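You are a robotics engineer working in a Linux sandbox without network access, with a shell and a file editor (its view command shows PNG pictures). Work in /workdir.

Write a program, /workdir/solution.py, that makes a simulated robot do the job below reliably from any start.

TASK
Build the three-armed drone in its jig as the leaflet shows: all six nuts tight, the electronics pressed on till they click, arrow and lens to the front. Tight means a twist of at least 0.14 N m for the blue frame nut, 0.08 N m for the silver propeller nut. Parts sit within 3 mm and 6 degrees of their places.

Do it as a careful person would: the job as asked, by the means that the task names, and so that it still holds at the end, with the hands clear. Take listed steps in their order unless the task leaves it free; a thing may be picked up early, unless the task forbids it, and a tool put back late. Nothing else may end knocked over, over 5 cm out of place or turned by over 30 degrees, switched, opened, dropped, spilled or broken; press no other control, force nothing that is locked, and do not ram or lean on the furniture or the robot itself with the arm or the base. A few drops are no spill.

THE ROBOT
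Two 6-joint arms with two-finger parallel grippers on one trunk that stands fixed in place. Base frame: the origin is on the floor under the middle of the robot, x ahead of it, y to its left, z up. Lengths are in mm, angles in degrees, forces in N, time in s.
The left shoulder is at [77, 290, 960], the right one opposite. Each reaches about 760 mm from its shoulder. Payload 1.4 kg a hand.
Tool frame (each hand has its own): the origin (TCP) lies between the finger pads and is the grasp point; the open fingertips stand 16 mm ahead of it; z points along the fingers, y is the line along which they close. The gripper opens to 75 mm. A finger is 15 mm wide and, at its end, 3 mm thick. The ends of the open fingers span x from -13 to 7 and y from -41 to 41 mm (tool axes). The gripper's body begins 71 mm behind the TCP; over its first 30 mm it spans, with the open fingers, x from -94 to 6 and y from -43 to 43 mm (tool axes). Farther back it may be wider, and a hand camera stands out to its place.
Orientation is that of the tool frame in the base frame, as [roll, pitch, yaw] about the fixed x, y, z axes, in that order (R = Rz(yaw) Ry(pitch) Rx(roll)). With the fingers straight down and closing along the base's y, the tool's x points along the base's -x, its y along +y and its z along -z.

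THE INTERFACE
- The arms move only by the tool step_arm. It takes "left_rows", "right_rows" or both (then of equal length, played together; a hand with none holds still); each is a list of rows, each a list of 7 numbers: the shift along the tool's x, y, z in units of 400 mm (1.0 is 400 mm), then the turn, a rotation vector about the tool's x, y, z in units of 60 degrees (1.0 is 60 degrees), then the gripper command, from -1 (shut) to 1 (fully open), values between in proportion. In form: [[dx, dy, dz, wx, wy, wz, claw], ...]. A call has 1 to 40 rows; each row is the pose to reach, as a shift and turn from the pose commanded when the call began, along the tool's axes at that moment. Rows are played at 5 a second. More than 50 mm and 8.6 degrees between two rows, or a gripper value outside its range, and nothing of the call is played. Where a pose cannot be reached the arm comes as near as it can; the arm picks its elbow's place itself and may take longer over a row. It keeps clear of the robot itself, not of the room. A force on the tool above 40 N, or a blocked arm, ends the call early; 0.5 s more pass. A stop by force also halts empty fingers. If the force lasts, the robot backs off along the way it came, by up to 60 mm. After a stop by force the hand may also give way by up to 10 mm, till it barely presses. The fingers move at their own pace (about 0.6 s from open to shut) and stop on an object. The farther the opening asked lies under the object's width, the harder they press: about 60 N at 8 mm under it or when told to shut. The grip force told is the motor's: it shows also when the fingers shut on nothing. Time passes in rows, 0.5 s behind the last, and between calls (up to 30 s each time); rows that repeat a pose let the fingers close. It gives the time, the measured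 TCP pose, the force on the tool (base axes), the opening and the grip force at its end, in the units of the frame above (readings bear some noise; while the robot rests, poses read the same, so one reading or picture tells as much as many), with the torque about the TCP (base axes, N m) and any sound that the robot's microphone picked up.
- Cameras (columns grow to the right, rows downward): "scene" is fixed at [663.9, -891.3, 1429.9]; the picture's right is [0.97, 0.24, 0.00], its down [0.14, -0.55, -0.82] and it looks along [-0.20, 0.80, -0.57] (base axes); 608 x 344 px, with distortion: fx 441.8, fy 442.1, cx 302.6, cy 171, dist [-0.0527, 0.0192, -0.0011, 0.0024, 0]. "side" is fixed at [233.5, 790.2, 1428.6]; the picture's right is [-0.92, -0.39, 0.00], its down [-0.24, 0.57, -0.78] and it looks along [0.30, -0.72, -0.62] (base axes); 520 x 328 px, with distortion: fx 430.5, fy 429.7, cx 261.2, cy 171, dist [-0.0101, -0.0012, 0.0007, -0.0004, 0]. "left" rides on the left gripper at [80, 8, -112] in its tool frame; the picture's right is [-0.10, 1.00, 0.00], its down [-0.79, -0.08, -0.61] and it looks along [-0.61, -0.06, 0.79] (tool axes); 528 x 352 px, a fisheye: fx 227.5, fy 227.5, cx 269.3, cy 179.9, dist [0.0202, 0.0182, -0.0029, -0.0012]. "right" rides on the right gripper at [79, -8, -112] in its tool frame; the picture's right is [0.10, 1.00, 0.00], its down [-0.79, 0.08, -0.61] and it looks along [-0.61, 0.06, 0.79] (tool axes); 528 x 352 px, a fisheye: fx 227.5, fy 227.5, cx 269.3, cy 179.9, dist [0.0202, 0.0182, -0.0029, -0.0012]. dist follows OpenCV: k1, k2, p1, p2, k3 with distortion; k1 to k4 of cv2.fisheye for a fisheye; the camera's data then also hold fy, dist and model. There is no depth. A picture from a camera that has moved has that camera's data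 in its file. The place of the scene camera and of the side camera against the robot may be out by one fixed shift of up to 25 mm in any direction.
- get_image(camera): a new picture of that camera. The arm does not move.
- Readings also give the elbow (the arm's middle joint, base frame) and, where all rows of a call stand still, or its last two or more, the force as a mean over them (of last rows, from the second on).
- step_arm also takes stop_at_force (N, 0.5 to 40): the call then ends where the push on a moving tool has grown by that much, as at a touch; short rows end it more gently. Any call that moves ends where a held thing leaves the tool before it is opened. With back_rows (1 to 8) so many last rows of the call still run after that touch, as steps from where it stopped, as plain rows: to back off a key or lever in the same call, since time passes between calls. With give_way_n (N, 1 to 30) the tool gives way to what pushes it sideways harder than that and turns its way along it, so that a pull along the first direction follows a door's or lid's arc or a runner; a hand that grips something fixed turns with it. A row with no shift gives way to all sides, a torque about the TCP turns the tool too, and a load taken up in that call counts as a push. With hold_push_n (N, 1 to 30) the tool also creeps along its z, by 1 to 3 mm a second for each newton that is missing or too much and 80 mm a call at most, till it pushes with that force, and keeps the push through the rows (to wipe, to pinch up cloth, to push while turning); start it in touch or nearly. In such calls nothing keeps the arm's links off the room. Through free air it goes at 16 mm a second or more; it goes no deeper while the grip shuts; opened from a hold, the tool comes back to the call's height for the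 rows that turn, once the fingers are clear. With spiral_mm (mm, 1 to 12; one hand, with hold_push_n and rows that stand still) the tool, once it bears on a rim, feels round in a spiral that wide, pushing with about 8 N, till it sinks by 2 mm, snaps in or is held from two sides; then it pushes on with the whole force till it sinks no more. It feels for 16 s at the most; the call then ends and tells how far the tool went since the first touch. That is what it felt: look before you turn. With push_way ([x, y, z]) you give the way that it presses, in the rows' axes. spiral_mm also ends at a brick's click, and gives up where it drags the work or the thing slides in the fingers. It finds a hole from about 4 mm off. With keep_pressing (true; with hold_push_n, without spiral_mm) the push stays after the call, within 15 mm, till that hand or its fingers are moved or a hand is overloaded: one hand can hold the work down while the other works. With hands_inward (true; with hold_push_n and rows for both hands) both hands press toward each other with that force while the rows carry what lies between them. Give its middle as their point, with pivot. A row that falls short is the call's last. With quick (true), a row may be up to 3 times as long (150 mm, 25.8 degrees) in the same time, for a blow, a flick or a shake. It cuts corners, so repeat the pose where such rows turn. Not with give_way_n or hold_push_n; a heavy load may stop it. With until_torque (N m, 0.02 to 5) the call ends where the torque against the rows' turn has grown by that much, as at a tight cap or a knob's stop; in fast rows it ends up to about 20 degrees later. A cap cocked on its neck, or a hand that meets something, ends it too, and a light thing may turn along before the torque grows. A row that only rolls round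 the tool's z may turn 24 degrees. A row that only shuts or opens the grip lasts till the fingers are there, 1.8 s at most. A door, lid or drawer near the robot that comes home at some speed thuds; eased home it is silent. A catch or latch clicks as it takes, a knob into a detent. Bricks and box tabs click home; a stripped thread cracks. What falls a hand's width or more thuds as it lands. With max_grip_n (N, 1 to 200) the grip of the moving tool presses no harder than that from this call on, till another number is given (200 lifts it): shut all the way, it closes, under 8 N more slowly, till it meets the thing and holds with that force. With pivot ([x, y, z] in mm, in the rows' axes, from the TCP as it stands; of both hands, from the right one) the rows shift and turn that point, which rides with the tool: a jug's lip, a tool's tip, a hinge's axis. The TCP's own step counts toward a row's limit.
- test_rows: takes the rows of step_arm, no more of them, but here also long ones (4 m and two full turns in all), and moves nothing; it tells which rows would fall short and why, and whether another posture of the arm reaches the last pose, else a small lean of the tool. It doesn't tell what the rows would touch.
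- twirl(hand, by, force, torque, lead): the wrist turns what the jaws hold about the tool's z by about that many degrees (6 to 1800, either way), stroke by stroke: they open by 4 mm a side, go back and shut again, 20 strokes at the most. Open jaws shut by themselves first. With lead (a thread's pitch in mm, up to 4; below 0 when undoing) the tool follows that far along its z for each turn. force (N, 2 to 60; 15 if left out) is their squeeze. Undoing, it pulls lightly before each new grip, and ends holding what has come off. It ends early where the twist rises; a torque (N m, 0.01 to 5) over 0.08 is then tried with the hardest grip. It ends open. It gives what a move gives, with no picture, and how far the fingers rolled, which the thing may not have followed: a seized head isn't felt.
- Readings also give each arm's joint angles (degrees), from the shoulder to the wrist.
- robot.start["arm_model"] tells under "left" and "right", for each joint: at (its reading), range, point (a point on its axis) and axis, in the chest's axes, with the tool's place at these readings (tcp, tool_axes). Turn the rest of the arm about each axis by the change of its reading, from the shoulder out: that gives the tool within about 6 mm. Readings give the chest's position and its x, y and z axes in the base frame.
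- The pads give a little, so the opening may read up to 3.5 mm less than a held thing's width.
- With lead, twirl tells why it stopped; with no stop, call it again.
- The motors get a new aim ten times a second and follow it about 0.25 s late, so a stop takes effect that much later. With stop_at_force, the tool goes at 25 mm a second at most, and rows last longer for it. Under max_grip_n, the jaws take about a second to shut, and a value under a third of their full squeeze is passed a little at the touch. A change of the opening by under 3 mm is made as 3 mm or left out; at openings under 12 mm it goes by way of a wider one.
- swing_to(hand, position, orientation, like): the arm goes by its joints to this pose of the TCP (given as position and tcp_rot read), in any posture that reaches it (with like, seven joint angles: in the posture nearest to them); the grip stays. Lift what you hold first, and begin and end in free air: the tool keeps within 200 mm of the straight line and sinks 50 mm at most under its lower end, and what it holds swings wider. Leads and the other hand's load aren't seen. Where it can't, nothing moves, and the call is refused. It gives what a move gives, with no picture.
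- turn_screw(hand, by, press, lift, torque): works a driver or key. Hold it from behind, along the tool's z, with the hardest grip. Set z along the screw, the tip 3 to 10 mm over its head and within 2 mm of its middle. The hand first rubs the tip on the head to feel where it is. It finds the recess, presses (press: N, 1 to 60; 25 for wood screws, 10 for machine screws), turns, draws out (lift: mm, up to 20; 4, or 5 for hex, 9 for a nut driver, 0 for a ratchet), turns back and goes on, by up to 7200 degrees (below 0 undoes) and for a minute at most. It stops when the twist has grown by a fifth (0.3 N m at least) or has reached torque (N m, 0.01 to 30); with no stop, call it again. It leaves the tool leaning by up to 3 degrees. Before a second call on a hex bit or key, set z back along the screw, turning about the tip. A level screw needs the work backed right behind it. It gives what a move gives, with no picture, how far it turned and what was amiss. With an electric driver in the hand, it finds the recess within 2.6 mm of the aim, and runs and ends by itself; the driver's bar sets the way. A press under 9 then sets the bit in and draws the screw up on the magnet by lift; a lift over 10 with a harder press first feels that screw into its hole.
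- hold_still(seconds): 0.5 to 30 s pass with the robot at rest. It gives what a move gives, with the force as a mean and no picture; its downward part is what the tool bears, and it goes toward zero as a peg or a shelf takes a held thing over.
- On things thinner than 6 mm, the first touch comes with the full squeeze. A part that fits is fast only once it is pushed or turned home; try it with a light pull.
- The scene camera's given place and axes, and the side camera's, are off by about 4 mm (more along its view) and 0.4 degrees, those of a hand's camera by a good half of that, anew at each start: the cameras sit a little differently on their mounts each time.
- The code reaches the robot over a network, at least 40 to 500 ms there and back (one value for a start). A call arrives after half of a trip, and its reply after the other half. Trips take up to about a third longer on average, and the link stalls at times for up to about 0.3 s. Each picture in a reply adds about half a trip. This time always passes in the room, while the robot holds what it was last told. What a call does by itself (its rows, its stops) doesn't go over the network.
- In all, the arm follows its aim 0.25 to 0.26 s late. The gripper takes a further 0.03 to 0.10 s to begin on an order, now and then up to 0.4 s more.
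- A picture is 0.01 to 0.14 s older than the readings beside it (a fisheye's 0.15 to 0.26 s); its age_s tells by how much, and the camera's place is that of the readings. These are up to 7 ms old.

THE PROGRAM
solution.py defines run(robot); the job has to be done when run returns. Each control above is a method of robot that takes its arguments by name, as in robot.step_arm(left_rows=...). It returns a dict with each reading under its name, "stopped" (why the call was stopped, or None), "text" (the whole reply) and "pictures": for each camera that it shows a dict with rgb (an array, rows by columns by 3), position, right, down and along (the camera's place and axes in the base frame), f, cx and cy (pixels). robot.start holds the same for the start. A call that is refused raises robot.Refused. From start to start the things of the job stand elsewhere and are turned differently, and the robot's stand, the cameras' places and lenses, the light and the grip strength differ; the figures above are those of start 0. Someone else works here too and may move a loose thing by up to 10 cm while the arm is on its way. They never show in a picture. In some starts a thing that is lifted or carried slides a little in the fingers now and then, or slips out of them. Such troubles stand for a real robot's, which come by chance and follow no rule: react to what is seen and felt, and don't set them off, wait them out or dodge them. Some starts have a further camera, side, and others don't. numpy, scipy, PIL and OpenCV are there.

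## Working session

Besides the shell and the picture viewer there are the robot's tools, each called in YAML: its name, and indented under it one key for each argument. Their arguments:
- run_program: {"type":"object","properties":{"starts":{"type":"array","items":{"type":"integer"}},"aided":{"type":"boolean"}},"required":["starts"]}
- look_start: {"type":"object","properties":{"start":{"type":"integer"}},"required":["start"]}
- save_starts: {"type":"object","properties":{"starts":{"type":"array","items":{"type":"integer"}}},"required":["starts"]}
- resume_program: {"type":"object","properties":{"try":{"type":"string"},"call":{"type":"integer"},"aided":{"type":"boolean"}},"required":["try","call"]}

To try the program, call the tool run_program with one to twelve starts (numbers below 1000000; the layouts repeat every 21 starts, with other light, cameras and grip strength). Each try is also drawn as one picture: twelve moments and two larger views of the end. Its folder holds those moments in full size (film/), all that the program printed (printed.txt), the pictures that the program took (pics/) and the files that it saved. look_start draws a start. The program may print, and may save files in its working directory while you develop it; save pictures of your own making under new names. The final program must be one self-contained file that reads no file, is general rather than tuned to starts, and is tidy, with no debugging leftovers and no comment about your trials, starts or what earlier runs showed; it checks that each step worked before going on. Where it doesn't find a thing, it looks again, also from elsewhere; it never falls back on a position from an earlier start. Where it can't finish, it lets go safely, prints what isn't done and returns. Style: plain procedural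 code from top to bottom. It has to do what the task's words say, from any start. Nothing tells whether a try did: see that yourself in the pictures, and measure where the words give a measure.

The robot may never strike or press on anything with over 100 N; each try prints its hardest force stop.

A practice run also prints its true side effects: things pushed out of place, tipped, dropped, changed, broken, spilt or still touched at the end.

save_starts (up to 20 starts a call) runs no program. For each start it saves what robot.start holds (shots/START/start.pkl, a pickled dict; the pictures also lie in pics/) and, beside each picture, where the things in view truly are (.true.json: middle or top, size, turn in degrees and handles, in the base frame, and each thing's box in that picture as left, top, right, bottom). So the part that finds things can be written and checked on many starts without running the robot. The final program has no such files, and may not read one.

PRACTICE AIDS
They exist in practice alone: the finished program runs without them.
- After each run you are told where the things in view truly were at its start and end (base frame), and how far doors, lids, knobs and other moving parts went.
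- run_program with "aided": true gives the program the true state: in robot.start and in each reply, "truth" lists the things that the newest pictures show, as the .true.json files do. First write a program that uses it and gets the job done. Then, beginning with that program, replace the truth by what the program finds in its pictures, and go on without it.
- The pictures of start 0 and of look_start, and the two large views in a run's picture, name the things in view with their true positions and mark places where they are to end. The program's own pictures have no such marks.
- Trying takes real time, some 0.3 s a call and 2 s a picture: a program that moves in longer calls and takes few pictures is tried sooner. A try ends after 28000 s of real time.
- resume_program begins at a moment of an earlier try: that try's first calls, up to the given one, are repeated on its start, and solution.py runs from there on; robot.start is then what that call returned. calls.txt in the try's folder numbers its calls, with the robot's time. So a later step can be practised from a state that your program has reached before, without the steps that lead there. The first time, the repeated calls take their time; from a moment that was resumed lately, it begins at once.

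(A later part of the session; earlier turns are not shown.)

```bash
cd /workdir; cat src/f_motion.py src/g_finding.py
```

```text
# ---------------------------------------------------------------- moving and looking with a hand
# The readings differ from the true pose by six joint offsets, sag at three joints and a shift of the whole arm.
# One Kalman filter learns these for both arms, and the jig's x, y and heading, from pictures of the jig.

ERRORS = np.array([0, -0.35, 0.5, 0, 0, 0, 0.5, -0.4, 0.9, 0, 0, 1.5])
ERRORS_SPREAD = np.array([0.7, 0.5, 0.5, 2.2, 1.8, 2, 0.2, 0.2, 0.25, 15, 8, 4])
ERRORS_DRIFT = np.array([0.04, 0.04, 0.04, 0.08, 0.08, 0.08, 0.02, 0.02, 0.02, 0.15, 0.15, 0.15])
OWN = {"left": slice(3, 15), "right": slice(15, 27)}
PLAY = np.array([0.15, 0.12, 0.15, 0.25, 0.25, 0.3])


def gap(a, b):
    """Shift and turn from pose b to pose a."""
    return np.r_[a[:3, 3] - b[:3, 3], turn_of(a @ inverse(b))]


def raised(at, height):
    return pose([0, 0, height]) @ at


def take_readings(job, reply):
    for hand in HANDS:
        if hand + "_position" in reply:
            read = pose(reply[hand + "_position"])
            read[:3, :3] = Rotation.from_euler("xyz", reply[hand + "_tcp_rot"], degrees=True).as_matrix()
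            job[hand].update(read=read, width=reply[hand + "_gripper_width"], force=np.array(reply[hand + "_ft_force"]),
                             torque=np.array(reply[hand + "_wrist_torque"]))


def joint_errors(q, errors):
    wrist = 0.5 * np.sin(np.radians(q[1] + q[2] + q[3]))
    elbow = 0.63 * np.sin(np.radians(q[1] + q[2] - BEND)) + wrist
    return errors[:6] + np.r_[0, errors[6:9] * [0.66 * np.sin(np.radians(q[1])) + elbow, elbow, 2 * wrist], 0, 0]


def true_pose(job, hand, read=None, model=None):
    read, errors = job[hand]["read"] if read is None else read, (job["model"] if model is None else model)[OWN[hand]]
    q = joints_for(hand, read)[0]
    return pose(errors[9:]) @ tool_for(hand, q + joint_errors(q, errors)) @ inverse(tool_for(hand, q)) @ read


def wish(job, hand):
    """The true pose that the present command stands for."""
    return true_pose(job, hand, job[hand]["aim"])


def command_for(job, hand, at):
    errors = job["model"][OWN[hand]]
    q = read = joints_for(hand, pose(-errors[9:]) @ at)[0]
    for _ in range(2):
        read = q - joint_errors(read, errors)
    return tool_for(hand, read)


def line(a, b, step=40.0, turn=7.0):
    """Poses in a straight line from a (left out) to b."""
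    way = gap(b, a)
    n = int(max(np.linalg.norm(way[:3]) / step, np.linalg.norm(way[3:]) / turn)) + 1
    return [about(a[:3, 3], way[:3] * k / n, way[3:] * k / n) @ a for k in range(1, n + 1)]


def move(job, hand, way, **options):
    """Plays a way of true tool poses as rows; a number in it sets the opening. Tells whether all rows were played."""
    arm = job[hand]
    aims, longest = [(arm["aim"], arm["opening"])], 3 if options.get("quick") else 1
    for step in way:
        aim, opening = aims[-1]
        aims += [(at, opening) for at in line(aim, command_for(job, hand, step), 48 * longest, 8.3 * longest)
                 ] if np.ndim(step) else [(aim, step)]
    for first in range(1, len(aims), 40):
        steps = [(inverse(arm["aim"]) @ aim, opening) for aim, opening in aims[first:first + 40]]
        rows = [np.r_[at[:3, 3] / 400, turn_of(at) / 60, np.clip(opening / 37.5 - 1, -1, 1)].tolist() for at, opening in steps]
        reply = job["robot"].step_arm(**{hand + "_rows": rows}, **options)
        take_readings(job, reply)
        job["heard"] += reply["text"] + "\n"
        arm["aim"], arm["opening"] = aims[first + len(steps) - 1]
        if reply["stopped"] or any("out of reach" in name for name in reply):
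            arm["aim"] = arm["read"]
            return False
    return True


def slide_to(job, hand, at, step=40.0, rest=0, **options):
    return move(job, hand, line(wish(job, hand), at, step) + [at] * rest, **options)


def find_mount(job, hand, picture):
    """The camera's pose on its hand, corrected by where the picture shows the fingers."""
    view, fingers = balance(make_view(picture)), finger_shape(job[hand]["width"])
    view["at"] = inverse(job[hand]["read"]) @ view["at"]
    at, share, _ = fit([view], fingers, slide(view, fingers, np.eye(4), 8), [2, 2, 3, 0.25, 0.25, 0.25], reaches=(4, 3, 2, 1.5),
                       pivot=view["at"][:3, 3], prior=np.eye(4), axes=view["at"][:3, :3])
    return inverse(at) @ view["at"] if share > 0.4 else view["at"]


def place_view(job, view, tool):
    arm = job[view["hand"]]
    view.update(tool=tool, at=tool @ arm["mount"], near=[(finger_shape(view["width"]), tool)])


def snap(job, hand, picture=None):
    """A picture of a hand's camera, placed by the readings."""
    view = make_view(picture or job["robot"].get_image(camera=hand)["pictures"][hand])
    view.update(hand=hand, read=job[hand]["read"], width=job[hand]["width"], seen=None)
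    place_view(job, view, true_pose(job, hand))
    return balance(view, job["jig"], bodies(job, near=view["tool"][:3, 3]) + carried(job, view))


def bodies(job, *left_out, near=None, radius=260):
    """Shapes and poses of the jig and of the parts that stand somewhere."""
    out = [(SHAPES[p["kind"]], p["at"]) for p in job["parts"] if p["state"] != "held"
           and not any(p is q for q in left_out) and (near is None or np.linalg.norm(p["at"][:3, 3] - near) < radius)]
    return out if job["jig"] is None else [(SHAPES["jig"], job["jig"])] + out


def carried(job, view):
    part = job[view["hand"]]["held"]
    return [(SHAPES[part["kind"]], view["tool"] @ part["grip"])] if part else []


def rates_of(function, x):
    base = function(x)
    return np.array([gap(function(x + 0.01 * d), base) / 0.01 for d in np.eye(len(x))]).T


def learn(job, mismatch, cov):
    """Updates the model so that a pair of poses that depend on it agrees, unless they are far too far apart."""
    rates = rates_of(lambda model: mismatch(model)[0], job["model"]) - rates_of(lambda model: mismatch(model)[1], job["model"])
    error, weight = gap(*mismatch(job["model"])), np.linalg.inv(rates @ job["doubt"] @ rates.T + cov)
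    if error @ weight @ error < 60:
        gain = job["doubt"] @ rates.T @ weight
        job.update(model=job["model"] - gain @ error, doubt=job["doubt"] - gain @ rates @ job["doubt"])
    else: say("OUTLIER", error)  #DBG


def jig_pose(model):
    return pose([model[0], model[1], MAT_TOP + 1], [0, 0, model[2]])


def fitted(job):
    return [(SHAPES[p["kind"]], p["at"]) for p in job["parts"] if p["state"] == "fitted"]


def sight_jig(job, view, wide=False):
    """The tool pose at which the jig and the drone lie on a picture, its covariance and the share of edges found."""
    form, at = merged([(SHAPES["jig"], job["jig"]), *fitted(job)]), np.eye(4)
    others = [(SHAPES[p["kind"]], p["at"]) for p in job["parts"] if p["state"] == "loose"] + carried(job, view)
    if len(outline(view, form, at, others)["edge"]) < 90:
        return view["tool"], None, 0
    start = slide(view, form, at, *((36, others, (-5, -2.5, 0, 2.5, 5)) if wide else (8, others)))
    found, share, cov = fit([view], form, start, [12, 12, 12, 5, 5, 5] if wide else [2, 2, 2, 0.7, 0.7, 0.7], others,
                            (8, 6, 4, 3, 2, 1.5) if wide else (4, 3, 2, 1.5), view["tool"][:3, 3], at)
    return inverse(found) @ view["tool"], 6 * cov, share


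def anchor(job, view, wide=False):
    """Places a view by the jig, if it shows, and learns from that. Tells whether it did."""
    tool, cov, share = sight_jig(job, view, wide)
    if share > 0.5:
        hand, seen = view["hand"], inverse(job["jig"]) @ tool
        play = rates_of(lambda q: tool_for(hand, q), joints_for(hand, view["read"])[0]) * PLAY
        job["doubt"][OWN[hand], OWN[hand]] += np.diag(ERRORS_DRIFT ** 2)
        learn(job, lambda model: (jig_pose(model) @ seen, true_pose(job, hand, view["read"], model)),
              cov + play @ play.T + np.diag([0.2, 0.2, 0.2, 0.02, 0.02, 0.02]))
        place_view(job, view, tool)
        view["seen"] = seen
    return share > 0.5


def observe(job, hand):
    view = snap(job, hand)
    anchor(job, view)
    return view

# ---------------------------------------------------------------- finding things by their colours

# Ranges of hue, saturation and value.
COLOURS = {"wood": (32, 47, 0.17, 0.5, 115, 999), "blue": (208, 229, 0.38, 1, 75, 999), "navy": (231, 255, 0.3, 1, 35, 999),
           "purple": (256, 290, 0.3, 1, 60, 999), "red": (-12, 12, 0.42, 1, 60, 999), "orange": (13, 29, 0.6, 1, 130, 999),
           "yellow": (43, 58, 0.52, 1, 85, 999), "green": (100, 165, 0.3, 1, 40, 999), "white": (-20, 340, 0, 0.15, 178, 999),
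           "dark": (-20, 340, 0, 0.4, 0, 90), "metal": (-20, 340, 0, 0.27, 75, 205)}
CELL = 2.0


def has_colour(rgb, name):
    hue, saturation, value = np.moveaxis(cv2.cvtColor(np.float32(rgb), cv2.COLOR_RGB2HSV), -1, 0)
    a, b, c, d, e, f = COLOURS[name]
    return ((hue - a) % 360 <= b - a) & (c <= saturation) & (saturation <= d) & (e <= value) & (value <= f)


def colour_mask(view, name):
    """The pixels of a colour; metal is told from the mat by being a little warmer than its surroundings."""
    if name not in view:
        rgb = cv2.GaussianBlur(view["rgb"], (0, 0), 1.0 if name == "metal" else 0.6)
        view[name] = has_colour(rgb, name)
        if name == "metal":
            warmth = tint_image(view, True)[..., 2] + 50
            view[name] &= warmth > np.clip(cv2.medianBlur(np.uint8(warmth), 45), 35, 60) + 18
            view[name] &= cv2.dilate(colour_mask(view, "wood") * (rgb[..., 0] > 185), np.ones((7, 7))) == 0
    return np.float32(view[name])


def level_grid(half):
    return np.pad(np.moveaxis(np.mgrid[-half[0]:half[0] + 0.1:CELL, -half[1]:half[1] + 0.1:CELL], 0, -1), ((0, 0), (0, 0), (0, 1)))


def top_view(form, rest):
    """A resting shape as seen from above: for its main colours their name, height and cells, and all of its cells."""
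    floor = level_grid([CELL * (np.linalg.norm(carry(rest, form["a"])[:, :2], axis=1).max() // CELL + 5)] * 2)
    far, body, part = (m.reshape(floor.shape[:2]) for m in cast([(form, rest)], 1e5 * UP, unit(floor.reshape(-1, 3) - 1e5 * UP))[:3])
    layers = [(name, has_colour(form["colour"][part], name) & (body >= 0)) for name in COLOURS]
    layers = [(name, own) for name, own in layers if own.sum() > (0.9 if name == "metal" else 0.1) * (body >= 0).sum()]
    return [(name, np.median(1e5 - far[own]), np.float32(own)) for name, own in layers], np.float32(body >= 0)


def colour_map(views, name, area, half):
    """How much the views show a colour at each cell of a level area around a pose."""
    cells, total, weights = carry(area, level_grid(half)), 0, 1e-4
    for view in views:
        to = view["at"][:3, 3] - cells[::3, ::3]
        sharp = (to[..., 2] / np.linalg.norm(to, axis=-1) ** 3 * view["f"][0] ** 2) ** 1.5
        both = cv2.warpAffine(np.float32(np.dstack([project(view, cells[::3, ::3]), sharp])), 3 * np.eye(2, 3), cells.shape[1::-1],
                              borderMode=cv2.BORDER_REPLICATE)
        weight = both[..., 2] * cv2.remap(view["free"], both[..., :2], None, cv2.INTER_LINEAR)
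        total, weights = total + weight * sample(colour_mask(view, name), both[..., :2]), weights + weight
    return np.float32(total / weights)


def mask_out(view, known):
    """Takes the pixels that known things cover out of the view's free ones."""
    if "free" not in view:
        pixels = pixel_grid(view, 2)
        view.update(rays=unproject(view, pixels), free=np.float32(in_picture(view, pixel_grid(view, 1), 1)))
    high, wide = view["free"].shape
    clear = np.float32(cast(known, view["at"][:3, 3], view["rays"])[1] < 0).reshape((high + 1) // 2, -1)
    view["free"] *= cv2.resize(cv2.erode(clear, np.ones((3, 3))), (wide, high), interpolation=cv2.INTER_NEAREST)


def search(views, form, rest, area, half, yaws, count):
    """The poses in an area at which a shape's colours match the views best, with their scores."""
    layers, whole = top_view(form, rest)
    maps = [colour_map(views, name, raised(area, height), half) for name, height, own in layers]
    ring = cv2.dilate(whole, np.ones((9, 9))) - cv2.dilate(whole, np.ones((3, 3)))
    best = turn = -np.ones_like(maps[0])
    for yaw in yaws:
        spin = cv2.getRotationMatrix2D((len(whole) // 2,) * 2, float(yaw), 1)
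        patterns = [cv2.warpAffine(own / own.sum() - 0.8 * ring / ring.sum() - 0.3 * (whole - own) / whole.sum(), spin, own.shape)
                    for name, height, own in layers]
        scores = [cv2.filter2D(seen, -1, pattern, borderType=cv2.BORDER_CONSTANT) for seen, pattern in zip(maps, patterns)]
        score = (np.mean(scores, 0) + np.min(scores, 0)) / 2
        best, turn = np.maximum(score, best), np.where(score > best, yaw, turn)
    peaks = np.argwhere((best == cv2.dilate(best, np.ones((9, 9)))) & (best > 0.1))
    peaks = sorted(map(tuple, peaks), key=lambda cell: -best[cell])[:count]
    return [(best[cell], area @ pose([*(np.array(cell) * CELL - half), 0], [0, 0, turn[cell]]) @ rest) for cell in peaks]


def refit(job, part, views, slack, span=0):
    """Corrects a standing part's pose from views. Tells what share of its edges is where it should be."""
    form, others = SHAPES[part["kind"]], bodies(job, part, near=part["at"][:3, 3]) + carried(job, views[-1])
    start = slide(views[-1], form, part["at"], span, others) if span else part["at"]
    at, share, _ = fit(views, form, start, slack, others, (5, 3, 2, 1.5) if span else (3, 2, 1.5),
                       carry(part["at"], form["middle"].mean(0)), part["at"])
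    if share > 0.3:
        part["at"] = at
    return share


def best_views(views, form, at):
    """The three views that show a shape best, the best one last."""
    points = carry(at, form["middle"])

    def worth(view):
        to = view["at"][:3, 3] - points
        return np.mean(sample(view["free"], project(view, points)) * to[:, 2] / np.linalg.norm(to, axis=1) ** 3)
    ranked = sorted(views, key=worth)[-3:]
    return [view for view in ranked if worth(view) >= 0.3 * worth(ranked[-1])]


def missing(job, kind):
    return KIT[kind] - sum(part["kind"] == kind for part in job["parts"])


def confirm(job, kind, at, views):
    """The part near a pose, or turned on the spot, that fits the best views best, and the share of its edges found."""
    form, best = SHAPES[kind], (0, None)
    views, middle = best_views(views, form, at), carry(at, (form["a"].min(0) + form["a"].max(0)) / 2)
    slack = [4, 4, 6, 4, 4, 8] if kind == "plate" else [4, 4, 0.7, 1, 1, 8]
    for yaw in {"plate": (0, 180), "camera": (0, 90, 180, 270), "controller": (0, 90, 180, 270), "receiver": (0, 90)}.get(kind, (0,)):
        for height in (0, 6) if kind == "plate" else (0,):
            trials = [dict(kind=kind, state="loose", at=about(middle, height * UP, yaw * UP) @ at) for view in views]
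            share = np.mean([refit(job, part, [view], slack, 5) for part, view in zip(trials, views)])
            best = (share, trials[-1]) if share > best[0] else best
    return best


def find_parts(job, views, area, half):
    """Looks in the views for the parts whose place is not known."""
    for view in views:
        view.pop("free", None)
        mask_out(view, view["near"] + bodies(job) + carried(job, view))
    for kind in KIT:
        if missing(job, kind):
            form, yaws = SHAPES[kind], range(0, 360 // SYMMETRY.get(kind, 1), 8 if kind in ("arm", "plate", "propeller") else 15)
            found = search(views, form, np.eye(4), area, half, yaws, missing(job, kind) + (7 if kind == "propeller nut" else 2))
            found = [(score, *confirm(job, kind, at, views)) for score, at in found if score > 0.4 * found[0][0]]
            for score, share, part in sorted(found, key=lambda entry: -entry[0] - 2 * entry[1]):
                apart = share > 0.3 and all(np.linalg.norm(p["at"][:3, 3] - part["at"][:3, 3]) > 14 for p in job["parts"] if p["kind"] == kind)
                take = missing(job, kind) and apart and score + 2 * share > 1.45
                if part: say("  found" if take else "     no", kind, score, share, part["at"][:3, 3], heading(part["at"]), lean(part["at"]))  #DBG
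                if take:
                    job["parts"].append(part)
                    for view in views:
                        mask_out(view, [(form, part["at"])])
```

```bash
cd /workdir; cat src/h_planning.py src/i_handling.py src/j_survey.py
```

```text
# ---------------------------------------------------------------- room for the hand, ways and grasps

# Where a part may be pinched: point, width, headings of the hand in the part's axes, and a handicap.
ANY, SQUARE, ALONG, ACROSS = range(0, 360, 15), (0, 90, 180, 270), (0, 180), (90, 270)
PINCHES = {
    "arm": [((18, 0, 6), 14, ALONG, 0), ((42, 0, 7), 14, ALONG, 1), ((-10, 0, 6), 14, ALONG, 4), ((60, 0, 6), 14, ALONG, 3),
            ((82, 0, 19), 23.5, ANY, 6)],
    "plate": [((-42, 0, 4), 60, ALONG, 0), ((-30, 0, 4), 60, ALONG, 0), ((38, 0, 3), 60, ALONG, 3), ((-70, 0, 3), 60, ALONG, 5),
              ((62, 0, 3), 60, ALONG, 5), ((38, -19, 22), 4, ANY, 4)],
    "frame nut": [((0, 0, 7), 18, ANY, 0)],
    "battery": [((0, 0, 12), 28, ACROSS, 0), ((0, 0, 12), 54, ALONG, 1), ((0, 14, 12), 28, ACROSS, 3), ((0, -14, 12), 28, ACROSS, 3)],
    "controller": [((0, 0, 10), 34, SQUARE, 0)],
    "camera": [((0, 0, 13), 19, ALONG, 0)],
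    "receiver": [((0, 0, 10), 18, ALONG, 0), ((0, 0, 10), 14, ACROSS, 0)],
    "antenna": [((0, 0, 43), 14.6, ANY, 0), ((0, 0, 24), 3.6, ANY, 2)],
    "GPS": [((0, 0, 13), 25.4, ANY, 0)],
    "propeller": [((0, 0, 5.5), 15, ALONG, 0)],
    "propeller nut": [((0, 0, 7), 16.4, ANY, 0)],
}


def skin(form, spacing=3.0):
    """Points on the edges and the upper faces of a shape."""
    if "skin" not in form:
        count = np.ceil(np.linalg.norm(form["b"] - form["a"], axis=1) / spacing).astype(int)
        points = [np.linspace(a, b, n + 1) for a, b, n in zip(form["a"], form["b"], count)]
        low, high = form["a"].min(0), form["a"].max(0)
        floor = np.mgrid[low[0]:high[0]:spacing, low[1]:high[1]:spacing, 0:1].reshape(3, -1).T
        rays = unit(floor - 1e5 * UP)
        far = cast([(form, np.eye(4))], 1e5 * UP, rays)[0]
        points = np.concatenate(points + [1e5 * UP + rays[far < np.inf] * far[far < np.inf, None]])
        form["skin"] = points[np.unique(np.round(points / 1.5), axis=0, return_index=True)[1]]
    return form["skin"]


def obstacles(job, *left_out):
    return np.concatenate([carry(at, skin(form)) for form, at in bodies(job, *left_out)] + [job["clutter"]])


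@functools.lru_cache(maxsize=None)
def hand_solids(width, opening):
    """The half of the hand at positive y, with the room that a finger sweeps between a width and an opening."""
    a, b = width / 2, opening / 2
    waist = rect(-25, 7, a, b + 7.5)
    return [solid(waist, -11, 16, BLACK, rect(-4.5, 7, a, b + 3)), solid(rect(-78, 7, a + 2, b + 36), -71, -11, BLACK, waist),
            solid(rect(-108, 10, -1, max(50, b + 42)), -100, -64, BLACK), solid(rect(-140, -10, -1, 40), -250, -100, BLACK),
            solid(rect(-15, 88, -1, 18), -130, -118, BLACK),
            solid(rect(-11, 11, -1, 26), -22, 2, BLACK, at=pose([80, 0, -112], [0, -37.6, 0]))]


def room(tools, points, width, opening):
    """For each tool pose, how far the hand stays from the points, and its lowest height over the mat."""
    solids, out = hand_solids(width, opening), np.full(len(tools), 15.0)
    corners = np.concatenate([s["v"] for s in solids])
    corners = np.r_[corners, corners * [1, -1, 1]]
    lowest = (tools[:, 2, :3] @ corners.T - 4 * (corners[:, 2] < -50)).min(1) + tools[:, 2, 3]
    for k, tool in enumerate(tools):
        x, y, z = local = tool[:3, :3].T @ points.T - (tool[:3, 3] @ tool[:3, :3])[:, None]
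        local[1] = np.abs(y)
        local = local[:, (z < 23) & (y < opening / 2 + 22 - 0.5 * z) & (np.abs(x) < 30 - 1.2 * z)]
        for s in solids:
            out[k] = (s["normals"] @ local - s["offsets"][:, None]).max(0).min(initial=out[k])
    return out, lowest - MAT_TOP


def grasps(kind):
    """All ways to hold a part: the tool's pose in the part's axes, the width, a merit, and a number shared by alike ones."""
    form = SHAPES[kind]
    if "grasps" not in form:
        found, groups, period = [], {}, 360 // SYMMETRY.get(kind, 1)
        for k, (point, width, yaws, handicap) in enumerate(PINCHES[kind]):
            for yaw in yaws:
                for pitch in (*range(-180, -50, 15), *range(-50, 30, 10), *range(28, 60, 3), *range(60, 180, 15)):
                    for depth in (2.5, 4, 5.5, 7.5):
                        tool = tool_at(point, yaw, pitch) @ pose([-1.2 - 3 * np.sin(np.radians(pitch)), 0, depth - 16])
                        name = (k, yaw % period, pitch, depth)
                        found.append(dict(tool=tool, width=width, merit=depth - 1.5 - handicap - 0.12 * abs(pitch - 5), name=name,
                                          group=groups.setdefault(name, len(groups))))
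        form.update(grasps=found, fits={}, **{key: np.array([g[key] for g in found]) for key in ("tool", "merit", "group")})
    return form["grasps"]


def reach_rating(hand, tools, hover, least):
    """From 0 down, how near to the arm's limits tool poses are; -inf where they are beyond them or lie too flat."""
    reach = np.minimum(ease(hand, tools), ease(hand, raised(tools, hover)))
    usable = (reach > least) & (np.abs(tools[..., 2, 1]) < 0.3) & (tools[..., 2, 2] < -0.5)
    return np.where(usable, 4 * np.log(np.clip(reach, 1, 30) / 30), -np.inf)


def room_rating(kind, grasp, at, points, extra):
    """From 0 down, how much room a grasp of a part at a pose has, with the fingers extra mm wider; -inf with none."""
    form, width, tool = SHAPES[kind], grasp["width"], at @ grasp["tool"]
    if grasp["group"] not in form["fits"]:
        form["fits"][grasp["group"]] = room(grasp["tool"][None], skin(form), width + 3, width + 3)[0][0] > 0.4
    if not form["fits"][grasp["group"]]:
        return -np.inf
    free, low = room(np.array([tool, raised(tool, 12)]), points, width, min(width + extra, 75))
    if free.min() < 0.3 or low[0] < min(carry(at, form["a"])[:, 2].min() - MAT_TOP, 0) - 0.5:
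        return -np.inf
    return 6 * np.log(min(free.min(), 6) / 6.6 + 0.6 / 6.6)


def best_carry(hand, kind, start, goal, points, exact=True, floor=-60.0):
    """The best alike grasps to take a part at one pose and to put it at another: (rating, taking, putting) or None."""
    every, form, best = grasps(kind), SHAPES[kind], None
    reach = [reach_rating(hand, start @ form["tool"], 0, 3), reach_rating(hand, goal @ form["tool"], 25, 8 if exact else 3)]
    hopes = np.full((3, form["group"].max() + 1), -np.inf)
    for row, values in zip(hopes, (*reach, form["merit"])):
        np.maximum.at(row, form["group"], values)
    for group in np.argsort(-hopes.sum(0)):
        if hopes[:, group].sum() <= floor:
            break
        rating, chosen = hopes[:, group].sum(), []
        for side, (at, extra) in enumerate(((start, 12), (goal, 7))):
            top, members = (floor - rating + hopes[side, group], None), np.flatnonzero(form["group"] == group)
            for k in members[np.argsort(-reach[side][members], kind="stable")]:
                if reach[side][k] > top[0]:
                    value = reach[side][k] + room_rating(kind, every[k], at, points, extra)
                    top = (value, every[k]) if value > top[0] else top
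            if top[1] is None:
                break
            rating += top[0] - hopes[side, group]
            chosen.append(top[1])
        if len(chosen) == 2:
            floor, best = rating, (rating, *chosen)
    return best


def height_map(job):
    """The greatest height within about 14 mm of each place of a 4 mm grid."""
    heights, points = np.full((300, 400), MAT_TOP, np.float32), obstacles(job)
    np.maximum.at(heights, map_cells(points), points[:, 2])
    return cv2.dilate(heights, cv2.getStructuringElement(cv2.MORPH_ELLIPSE, (9, 9)))


def map_cells(points):
    return tuple(np.clip((points[..., k] + shift) / 4, 0, last).astype(int) for k, shift, last in ((0, 100, 299), (1, 800, 399)))


def above(hand, at, height):
    """A pose raised, and drawn toward the shoulder where it would else stretch the arm more."""
    least = min(joints_for(hand, at)[1], 14) - 0.1
    ways = np.array([pose(d * unit((SHOULDER[hand] - at[:3, 3]) * [1, 1, 0]) + height * UP) for d in range(0, 150, 2)]) @ at
    return ways[np.argmax(joints_for(hand, ways)[1] > least)]


def travel(job, hand, goal, opening=None):
    """Takes a hand up, over everything that is known, and down to a pose."""
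    start, part, heights = wish(job, hand), job[hand]["held"], height_map(job)
    solids = hand_solids(0, round(max(job[hand]["width"], opening or 0)))
    hull = np.concatenate([np.linspace(s["v"][a], s["v"][b], 7) for s in solids for a, b in s["edges"][:, :2]])
    hull = np.concatenate([hull, hull * [1, -1, 1]] + ([carry(part["grip"], skin(SHAPES[part["kind"]])[::3])] if part else []))
    for level in np.arange(min(start[2, 3], goal[2, 3]), 1000, 10):
        ends = [above(hand, at, max(level - at[2, 3], 0)) for at in (start, goal)]
        a, b = (joints_for(hand, at)[0] for at in ends)
        count = int(max(np.linalg.norm(gap(*ends)[:3]) / 28, np.linalg.norm(gap(*ends)[3:]) / 6, np.abs(b - a).max() / 6)) + 2
        way = [tool_for(hand, q) for q in np.linspace(a, b, count)]
        points = np.array([carry(at, hull) for at in way])
        if (points[..., 2] - heights[map_cells(points)]).min() > 10:
            break
    rise = line(start, ends[0], 12) + [ends[0]] if np.linalg.norm(gap(start, ends[0])[:3]) > 3 else []
    fall = [ends[1]] + line(ends[1], goal, 12) if np.linalg.norm(gap(goal, ends[1])[:3]) > 3 else []
    return move(job, hand, rise + ([] if opening is None else [opening]) + way[1:] + fall + [goal])


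def park(job, hand):
    side = np.sign(SHOULDER[hand][1])
    home = tool_at([290, 420 * side, 960], 25 * side, 15)
    if np.linalg.norm(gap(home, wish(job, hand))[:3]) > 30:
        travel(job, hand, home)


def other(hand):
    return HANDS[hand == "left"]

# ---------------------------------------------------------------- taking and putting parts

LEAD_IN = np.array([0.7, 0.5, -1.0, 0.5, 0.5, 0.7])


def goal_of(job, seat):
    return (job["jig"] if seat["base"] is None else seat["base"]["at"]) @ pose(seat["place"], [0, 0, seat["yaw"]])


def refit_held(job, view, part):
    """Corrects a held part's pose in the fingers, also where it has slid. Tells what share of its edges is found."""
    form, tool = SHAPES[part["kind"]], view["tool"]
    others, prior, pinch = bodies(job, near=tool[:3, 3]), tool @ part["taken"], carry(tool, [1, 0, 11])
    at, share, _ = fit([view], form, tool @ part["grip"], [0.5, 0.3, 0.5, 0.5, 1, 0.5], others, (3, 2, 1.5), pinch, prior, tool[:3, :3])
    if share < 0.9 * part["share"]:
        for pitch, turns, gain in ((0, [0.5, 1.5, 0.5], 0.06), (0, [5, 10, 3], 0.15), (-10, [5, 10, 3], 0.15), (10, [5, 10, 3], 0.15)):
            start = slide(view, form, about(pinch, turn=pitch * tool[:3, 1]) @ prior, 11, others)
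            slid, more, _ = fit([view], form, start, [1.2, 0.7, 1.2, *turns], others, (5, 4, 3, 2, 1.5), pinch, prior, tool[:3, :3])
            if more > share + gain:
                at, share, part["taken"] = slid, more, inverse(tool) @ slid
                say("    slid", gap(inverse(tool) @ at, inverse(tool) @ prior), share)  #DBG
    part.update(grip=inverse(tool) @ at, share=min(max(share, 0.55), 0.95 * part["share"] + 0.05 * share))
    say("    held", gap(part["grip"], part["taken"]), share)  #DBG
    return share


def tip_height(tool):
    return carry(tool, [[7, 0, 16], [-5, 0, 16]])[:, 2].min()


def descend(job, hand, at, height=16.0, lead=0.0, **options):
    """Comes down slowly onto a pose; with a lead, each joint turns the same way at the end, whatever its friction."""
    way = line(above(hand, at, height), at, 2.5)
    for k, share in enumerate(lead * np.clip(1 - np.arange(len(way)) / 5, 0, 1)):
        way[k] = tool_for(hand, joints_for(hand, way[k])[0] + share * LEAD_IN)
    return move(job, hand, line(wish(job, hand), way[0], 12) + way + [at], **options)


def take(job, hand, part, grasp):
    width, arm = grasp["width"], job[hand]
    park(job, other(hand))
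    travel(job, hand, above(hand, part["at"] @ grasp["tool"], 45), min(width + 14, 75))
    share = refit(job, part, [observe(job, hand)], [6, 6, 1.5, 1, 1, 5], 14)
    say("take", part["kind"], hand, grasp["name"], share, gap(part["at"], np.eye(4)))  #DBG
    trim, drop = np.array([0, 0, -2.5]), None
    for attempt in range(5):
        goal, ground = part["at"] @ grasp["tool"], carry(part["at"], SHAPES[part["kind"]]["a"])[:, 2].min()
        clear = tip_height(goal) - ground
        touch = attempt > 0 and clear < (12 if drop is None else 2)
        goal = above(hand, goal, 14) if attempt == 0 else goal
        descend(job, hand, pose(np.r_[trim[:2], -clear - 10] if touch else trim) @ goal, 26 if touch else 16)
        view = snap(job, hand)
        drop = ground - tip_height(view["tool"]) if touch else drop
        place_view(job, view, raised(view["tool"], drop or 0))
        share = refit(job, part, [view], [3, 3, 0.1, 0.5, 0.5, 2], 6)
        miss = gap(above(hand, part["at"] @ grasp["tool"], 14 * (attempt == 0)), view["tool"])[:3]
        say("  miss", miss, share, drop, clear)  #DBG
        off = np.abs([miss @ np.cross(view["tool"][:3, 1], UP), miss @ view["tool"][:3, 1], miss[2] * (clear >= 2)])
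        if attempt > 0 and (off < np.array([1.5, 1.8, 1.0]) + 0.25 * attempt).all():
            break
        trim = trim + (np.r_[0.6 * miss[:2], -drop] if touch else 0.6 * miss)
    seen = inverse(view["tool"]) @ part["at"] @ grasp["tool"]
    move(job, hand, [0, 0], max_grip_n=200)
    grip = pose(seen[:3, 3] * [1, 0, 1], turn_of(seen) * [0, 1, 0]) @ inverse(grasp["tool"])
    part.update(state="held", grip=grip, taken=grip, share=share)
    arm["held"] = part
    say("  width", arm["width"], gap(grip, inverse(grasp["tool"])))  #DBG
    slide_to(job, hand, above(hand, true_pose(job, hand), 20), 5)
    refit_held(job, snap(job, hand), part)
    return True


def misfit(job, hand, part, seat):
    """Shift and turn that would bring the held part to its seat, as the hand's camera shows both."""
    view = observe(job, hand)
    if seat["base"] is not None:
        share = refit(job, seat["base"], [view], [0.3, 0.3, 0.2, 0.2, 0.2, 0.3])
        say("    base", share, gap(inverse(job["jig"]) @ seat["base"]["at"], np.eye(4)))  #DBG
    refit_held(job, view, part)
    at, goal = view["tool"] @ part["grip"], goal_of(job, seat)
    miss = gap(goal, at)
    if SYMMETRY.get(part["kind"], 1) > 2:
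        miss[3:] = np.degrees(np.cross(at[:3, 2], goal[:3, 2]))
    say("  misfit", miss, view["anchored"])  #DBG
    return miss, at[:3, 3], unit(at[:3, 3] - view["at"][:3, 3])


def line_up(job, hand, part, seat):
    """Holds the part right over its seat, a little higher than where it can touch."""
    height = seat["entry"] + 5
    at = raised(goal_of(job, seat) @ inverse(part["grip"]), height - 2.5)
    travel(job, hand, above(hand, at, 22))
    for gain in (1.0, 0.7, 0.5):
        descend(job, hand, at, 20, 1)
        miss, place, _ = misfit(job, hand, part, seat)
        miss[2] += height
        at = about(place, gain * miss[:3], gain * miss[3:]) @ wish(job, hand)
        if np.linalg.norm(miss[:2]) < 1.5 and np.abs(miss[2:]).max() < 1.5:
            break
    return raised(at, -height)


def circling(at, radii):
    return [pose([r * np.cos(0.9 * k), r * np.sin(0.9 * k), 0]) @ at for k, r in enumerate(radii)]


def let_go(job, hand, part, state):
    arm = job[hand]
    part.update(state=state, at=true_pose(job, hand) @ part["grip"])
    move(job, hand, [min(arm["width"] + 8, 75)] * 2)
    arm["held"] = None
    slide_to(job, hand, above(hand, true_pose(job, hand), 35), 5)

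# ---------------------------------------------------------------- looking round

def begin(robot):
    """The job's record: the hands, the model of their errors, and the parts found so far."""
    job = dict(robot=robot, heard="", jig=None, parts=[], clutter=np.zeros((0, 3)), model=np.r_[0, 0, 0, ERRORS, ERRORS],
               doubt=np.diag(np.r_[30, 30, 8, ERRORS_SPREAD, ERRORS_SPREAD] ** 2), left={}, right={})
    take_readings(job, robot.start)
    for hand in HANDS:
        job[hand].update(aim=job[hand]["read"], opening=75.0, held=None, mount=find_mount(job, hand, robot.start["pictures"][hand]))
        level = tool_at(SHOULDER[hand] + [390, 0, -110])
        learn(job, lambda model: (level, true_pose(job, hand, level, model)), np.diag([2, 2, 1, 1e4, 1e4, 1e4]))
    return job


def bearing(hand, point):
    return np.degrees(np.arctan2(point[1] - SHOULDER[hand][1], point[0] - SHOULDER[hand][0]))


def nearer_hand(point):
    return HANDS[bool(point[1] < 0)]


def look_at(job, hand, point, distance=270, twist=0, pitch=-5):
    """Takes a hand to where its camera shows a point clear of the fingers, about as asked, and takes a picture."""
    asked = [(d, slant, t, p) for d in range(distance, 560, 25) for slant in (10, 18, 25) for t in (twist, twist / 2, 0)
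             for p in range(-20, 46, 5)]
    asked.sort(key=lambda a: (a[0] - distance) / 4 + abs(a[1] - 14) + abs(a[2] - twist) + abs(a[3] - pitch))
    for d, slant, t, p in asked:
        at = tool_at(point, bearing(hand, point) + t, p) @ pose(
            [d * np.sin(np.radians(slant)) - 80, 0, 112 - d * np.cos(np.radians(slant))])
        if at[2, 3] > MAT_TOP + 115 and ease(hand, at) > 10:
            break
    park(job, other(hand))
    travel(job, hand, at, 75)
    return snap(job, hand)


def set_jig(job, at):
    job.update(jig=at, parts=[dict(kind="lower plate", state="fitted", at=at)])


def find_jig(job):
    """Looks for the jig from several places. Tells whether it was found."""
    stand = merged([(SHAPES["jig"], np.eye(4)), (SHAPES["lower plate"], np.eye(4))])
    for point in ([450, 60], [450, -60], [430, 300], [430, -300], [600, 150], [600, -150], [280, 100], [280, -100]):
        view, found = look_at(job, nearer_hand(point), [*point, MAT_TOP], 320), []
        mask_out(view, view["near"])
        for score, at in search([view], stand, np.eye(4), pose([*point, MAT_TOP + 1]), (250, 250), range(0, 360, 8), 2):
            for turn in (0, 180):
                set_jig(job, at @ pose(turn=[0, 0, turn]))
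                tool, cov, share = sight_jig(job, view, True)
                found.append((share, view["tool"] @ inverse(tool) @ job["jig"], job["jig"]))
                say("jig?", score, share, job["jig"][:3, 3], heading(job["jig"]))  #DBG
        share, _, at = max(found, key=lambda entry: entry[0], default=(0, None, None))
        if share > 0.7:
            job["model"][:3] = at[0, 3], at[1, 3], heading(at)
            set_jig(job, at)
            return True
        job.update(jig=None, parts=[])
    return False


def survey(job, spots=((-70, 170), (-330, -165, 0, 165, 330)), **more):
    """Pictures of the whole mat and its surroundings."""
    points = [carry(job["jig"], [x, y, 0]) for k, y in enumerate(spots[1]) for x in spots[0][::(-1) ** k]]
    views = []
    for hand in HANDS:
        for point in points:
            if nearer_hand(point) == hand:
                views.append(look_at(job, hand, point, **more))
                anchor(job, views[-1])
    return views


def calibrate(job):
    """Learns the jig's place and the arms' errors from pictures of the jig, taken in different postures."""
    views = []
    for hand in HANDS:
        for k, (distance, twist, pitch) in enumerate(((270, 0, 0), (240, 75, -5), (240, -75, -5), (240, 0, 40))):
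            views.append(look_at(job, hand, carry(job["jig"], [20, 0, 0]), distance, twist, pitch))
            anchor(job, views[-1], wide=k < 3)
            set_jig(job, jig_pose(job["model"]))
    job["doubt"][:3], job["doubt"][:, :3] = 0, 0
    for view in views:
        if view["seen"] is not None:
            place_view(job, view, job["jig"] @ view["seen"])
    return [view for view in views if view["seen"] is not None]


def table_area(job):
    return job["jig"] @ pose([52, 0, -1]), (240, 430)


def find_clutter(job, views):
    """Notes where wood lies on the mat that is not the jig: the plate's rest."""
    area = job["jig"] @ pose([*MAT_MIDDLE, 7])
    wood = cv2.morphologyEx(colour_map(views, "wood", area, MAT_HALF - 8), cv2.MORPH_OPEN, np.ones((2, 2)))
    job["clutter"] = carry(area, level_grid(MAT_HALF - 8)[wood > 0.5])
```

```bash
cd /workdir; cat dev/xlib2.py dev/ld.py; cat /tmp/dd.sh /tmp/d.py; ls dev; cat dev/x13.py; ls runs | tail -20
```

```text
import pickle, time, json
np.set_printoptions(suppress=True,precision=2,linewidth=200)
def say(*a): print(*[round(float(x),2) if isinstance(x,(float,np.floating)) else x for x in a],flush=True)
NAMES={'motor arm':('arm',0,(31.65,0,22)),'orange propeller':('propeller',0,(0,0,4)),'upper frame plate':('plate',90,(-7,0,18)),'blue frame nut':('frame nut',0,(0,0,6)),'silver propeller nut':('propeller nut',0,(0,0,9.4)),'flight controller':('controller',90,(0,0,7)),'flight battery':('battery',90,(0,0,9)),'nose camera':('camera',90,(-4.7,0,10.3))}
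def truth_parts(truth):
    out=[]
    for t in truth:
        if t['name'] not in NAMES: continue
        k,dy,c=NAMES[t['name']]; out.append(dict(kind=k,state='loose',at=pose(t['centre'],[0,0,t['yaw']+dy])@pose(-np.array(c))))
    return out
def dev_start(robot,jig,extra):
    job=dict(robot=robot,heard='',jig=jig,clutter=np.zeros((0,3)),parts=truth_parts(robot.start['truth'])+[dict(kind=k,state='loose',at=a) for k,a in extra])
    for h in HANDS: job[h]=dict(opening=75.,held=None,offsets=OFFSETS.astype(float),doubt=np.diag(OFFSETS_SPREAD**2))
    take_readings(job,robot.start)
    for h in HANDS:
        job[h]['aim']=job[h]['read']; job[h]['mount']=find_mount(job,h,robot.start['pictures'][h])
    for h in HANDS:
        park(job,other(h)); s=np.sign(SHOULDER[h][1])
        for T in (tool_at([450,70*s,880],-20*s,20),tool_at([420,150*s,870],70*s,0),tool_at([470,90*s,870],-90*s,-10),tool_at([600,20*s,880],-25*s,42)):
            travel(job,h,T); v=snap(job,h); r=sight_jig(job,v,True)
            if r:
                a=job[h]; rates=rates_of(lambda x:true_pose(job,h,offsets=x),a['offsets']); g=a['doubt']@rates.T@np.linalg.inv(rates@a['doubt']@rates.T+r[1]+joint_play(job,v))
                say(h,gap(r[0],v['tool'])); a.update(offsets=a['offsets']+g@gap(r[0],v['tool']),doubt=a['doubt']-g@rates@a['doubt'])
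    return job
def dump(job,name):
    pickle.dump({k:v for k,v in job.items() if k not in('robot','views')},open(name+'.pkl','wb')); say('DUMP',name,'t',job['robot'].get_image(camera='scene').get('t'))
def restore(robot,path):
    job=pickle.load(open(path,'rb')); job['robot']=robot; return job
def of(job,kind,state='loose'): return [p for p in job['parts'] if p['kind']==kind and p['state']==state]
def fetch(job,parts,seat):
    c=[]
    for p in parts:
        pts=obstacles(job,p)
        for h in HANDS:
            r=best_carry(h,p['kind'],p['at'],goal_of(job,seat),pts)
            if r: c.append((r,h,p))
    (rating,a,b),h,part=max(c,key=lambda c:c[0][0]); say('PLAN',part['kind'],h,rating,a['name'])
    take(job,h,part,a); part['grip']=part['taken']=part['grip']@a['tool']@inverse(b['tool']); return h,part
def state(job,h,tag): say(tag,'lag',gap(job[h]['read'],job[h]['aim']),'F',job[h]['force'],'T',job[h]['torque'],'w',job[h]['width'])
def heard(job):
    l=[x for x in job['heard'].split('\n') if x and not x.startswith(('left','right','chest','t:'))]; job['heard']=''
    if l: say('HEARD',l)
def insert(job,h,part,seat,push=4):
    home=line_up(job,h,part,seat); entry=seat['entry']
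    for attempt in range(6):
        descend(job,h,raised(home,entry-6),28,1)
        miss,place,ray=misfit(job,h,part,seat); z0=true_pose(job,h)[2,3]+miss[2]; H=lambda:true_pose(job,h)[2,3]-z0
        say('touch',H(),job[h]['force'])
        for r in (2.5,4):
            if H()<entry-3: break
            at=wish(job,h); move(job,h,circling(at,[r/2]+[r]*7+[r/2,0,0])); say('circle',r,H(),job[h]['force'],gap(job[h]['read'],job[h]['aim']))
        if H()<entry-3: break
        home=about(place,0.7*miss[:3]*[1,1,0])@home
    else: say('NOT IN'); return None
    slide_to(job,h,raised(home,-push),2.5,1); say('down',H(),job[h]['force'])
    for r in (2,3):
        if H()<1.5: break
        at=wish(job,h); move(job,h,circling(at,[r/2]+[r]*7+[r/2,0,0])); say('circle',r,H(),job[h]['force'])
    misfit(job,h,part,seat); heard(job); return H
class Timed:
    def __init__(s,r): s.r=r; s.t={}; s.start=r.start; s.Refused=r.Refused; s.t0=time.time(); s.truth=r.start.get('truth')
    def __getattr__(s,n):
        def f(**k):
            t=time.time(); r=getattr(s.r,n)(**k); e=s.t.setdefault(n,[0,0]); e[0]+=1; e[1]+=time.time()-t; s.last=r
            s.truth=r.get('truth') or s.truth
            return r
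        return f
    def report(s): say('TIME',time.time()-s.t0,'cpu',time.process_time(),{k:(a,round(b)) for k,(a,b) in s.t.items()})
def truth(job,name,near):
    T=[t for t in job['robot'].truth or [] if name in t['name']]
    if T: t=min(T,key=lambda t:np.linalg.norm(np.array(t['centre'])-near)); say('   TRUTH',{k:v for k,v in t.items() if k not in('box','name')})
import glob,sys,pickle,json
sys.path.insert(0,'/workdir/dev')
for _f in sorted(glob.glob('/workdir/src/*.py')):
    exec(compile(open(_f).read(),_f,'exec'))
def sheet(ims,cols,path,scale=1):
    ims=[np.clip(i,0,255).astype(np.uint8) for i in ims]
    ims=[cv2.resize(i,None,fx=scale,fy=scale,interpolation=cv2.INTER_CUBIC) if scale!=1 else i for i in ims]
    H=max(i.shape[0] for i in ims);W=max(i.shape[1] for i in ims)
    rows=(len(ims)+cols-1)//cols
    out=np.zeros((rows*H,cols*W,3),np.uint8)
    for k,i in enumerate(ims):
        out[k//cols*H:k//cols*H+i.shape[0],k%cols*W:k%cols*W+i.shape[1]]=i
        cv2.putText(out,str(k),(k%cols*W+3,k//cols*H+14),0,0.5,(255,255,0),1)
    cv2.imwrite(path,out[:,:,::-1])
def overlay(view,bodies,centre=None,size=(200,150),z=3,others=(),gain=1.0):
    c=view['c'] if centre is None else project(view,np.array(centre,float))
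    o=c-np.array(size)/2
    M=np.array([[z,0,-o[0]*z],[0,z,-o[1]*z]],float)
    im=np.clip(cv2.warpAffine(view['rgb']*gain,M,(int(size[0]*z),int(size[1]*z)),flags=cv2.INTER_CUBIC),0,255).astype(np.uint8).copy()
    for k,(f,a) in enumerate(bodies):
        e=outline(view,f,a,list(others)+[b for j,b in enumerate(bodies) if j!=k],spacing=max(1.0,4/z),most=3000)
        for p in e['pixels']:
            q=(p-o)*z
            if 0<=q[0]<im.shape[1]-1 and 0<=q[1]<im.shape[0]-1: im[int(round(q[1])),int(round(q[0]))]=(0,255,0)
    return im
def orthov(view,at,w,h,res):
    u,v=np.meshgrid(np.arange(-w/2,w/2,res),np.arange(h/2,-h/2,-res))
    X=carry(at,np.stack([u,v,0*u],-1))
    return cv2.remap(view['rgb'],np.float32(project(view,X)),None,cv2.INTER_CUBIC)
np.set_printoptions(suppress=True,precision=2,linewidth=200)
def say(*a): print(*[round(float(x),2) if isinstance(x,(float,np.floating)) else x for x in a],flush=True)
def load_pic(path):
    p=json.load(open(path[:-4]+'.json')); p['rgb']=cv2.imread(path)[:,:,::-1].copy(); return p
_NM={}
def load_view(job,path,width,start=0):
    h='left' if 'left' in path else 'right'
    if (start,h) not in _NM:
        st=pickle.load(open(f'/workdir/shots/{start}/start.pkl','rb')); j={k:{} for k in HANDS}; take_readings(j,st)
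        _NM[start,h]=inverse(j[h]['read'])@make_view(st['pictures'][h])['at']
    p=load_pic(path); job[h].update(read=make_view(p)['at']@inverse(_NM[start,h]),width=width)
    return snap(job,h,p)
_x=open('/workdir/dev/xlib2.py').read(); exec(_x[_x.index('NAMES='):_x.index('def dev_start')])
def cal_survey(s):
    import os
    f=f'/tmp/cal{s}.pkl'
    if os.path.exists(f): return pickle.load(open(f,'rb'))
    D=pickle.load(open(f'/workdir/runs/022_start{s}/survey.pkl','rb'))
    class R: start=D['start']
    job=begin(R); true=pickle.load(open('/workdir/dev/SS.pkl','rb'))[s][0]; del job['robot']
    at=pose([6,-5,0])@true@pose(turn=[0,0,3]); job['model'][:3]=at[0,3],at[1,3],heading(at); set_jig(job,at); V=[]
    for k,r in enumerate(D['views']):
        job[r['hand']].update(read=r['read'],width=r['width']); v=snap(job,r['hand'],r['picture']); anchor(job,v,k%10<3); set_jig(job,jig_pose(job['model'])); V.append(v)
    for v in V: place_view(job,v,job['jig']@v['seen'] if v['seen'] is not None else true_pose(job,v['hand'],v['read']))
    pickle.dump((job,V,dict(truth=D['truth'])),open(f,'wb')); return job,V,D
(OMP_NUM_THREADS=1 python3 /tmp/d.py 0 1 2 4 5 8 > /tmp/o1 2>&1 & OMP_NUM_THREADS=1 python3 /tmp/d.py 9 13 16 17 18 19 > /tmp/o2 2>&1; wait); cat /tmp/o1 /tmp/o2
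exec(open('/workdir/dev/ld.py').read())
import time
_say=say; LOG=[]
def say(*a): LOG.append(a)
for s in map(int,sys.argv[1:]):
    job,V,D=cal_survey(s); t=time.process_time(); LOG.clear(); _say('==',s)
    find_parts(job,V,*table_area(job)); T=truth_parts(D['truth'])
    for a in LOG:
        if a[0]=='OUTLIER': _say(*a); continue
        d=min([(np.linalg.norm(p['at'][:2,3]-a[4][:2]),wrap(heading(p['at'])-a[5],360/SYMMETRY.get(a[1],1))) for p in T if p['kind']==a[1]],default=None)
        good=d is None or (d[0]<6 and abs(d[1])<8)
        if (a[0]=='  found' and (not good or a[2]+2*a[3]<1.8)) or (a[0]!='  found' and ((d and good) or a[2]+2*a[3]>1.3)): _say(*a,d and np.round(d))
    _say('missing',[k for k in KIT if missing(job,k)],time.process_time()-t)
    pickle.dump((job['parts'],job['jig']),open(f'/tmp/found{s}.pkl','wb'))
P.json
P1.json
SS.pkl
ba.pkl
ba.py
cal0.pkl
e1.py
e2.py
e3.py
fba.py
geo.py
kcal.py
kin.py
layouts.py
ld.py
lib0.py
lib1.py
near.pkl
nut_on.pkl
plate0.pkl
pm.py
pnp0.py
survey_cal.pkl
turned.pkl
view.py
x1.py
x10.py
x11.py
x12.py
x13.py
x14.py
x2.py
x3.py
x4.py
x5.py
x6.py
x7.py
x8.py
x9.py
xlib.py
xlib2.py
def run(robot):
    robot=Timed(robot); job=restore(robot,'/workdir/dev/near.pkl'); h='right'; g=np.array([475.5,-19,794.]); job[h]['held']=None
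    c=np.array([475.7,-19,786.5]); snap(job,h)
    T=lambda yaw,pitch,z=0: tool_at(c+[0,0,7+z],yaw,pitch)@pose([-1-3*np.sin(np.radians(pitch)),0,4-16])
    pitch=12; y0=130
    for grip in (18,25,33,45,60,200):
        A=[T(y,pitch) for y in np.linspace(y0,y0-60,13)]
        move(job,h,[0,0],max_grip_n=grip); state(job,h,'grip %d %s'%(grip,robot.last['right_grasp_force']))
        for i in range(0,12,3):
            move(job,h,A[i+1:i+4]); state(job,h,'  turn %s'%[(t['yaw'],t['centre'][2]) for t in robot.truth if 'blue' in t['name'] and t['centre'][2]>760]); heard(job)
        move(job,h,[28]+A[::-2][1:])
    robot.report()
017_start0
018_start0
019_start0
020_start0
021_start0
021_start2
021_start3
021_start6
022_start0
022_start1
022_start13
022_start16
022_start17
022_start18
022_start19
022_start2
022_start4
022_start5
022_start8
022_start9
```

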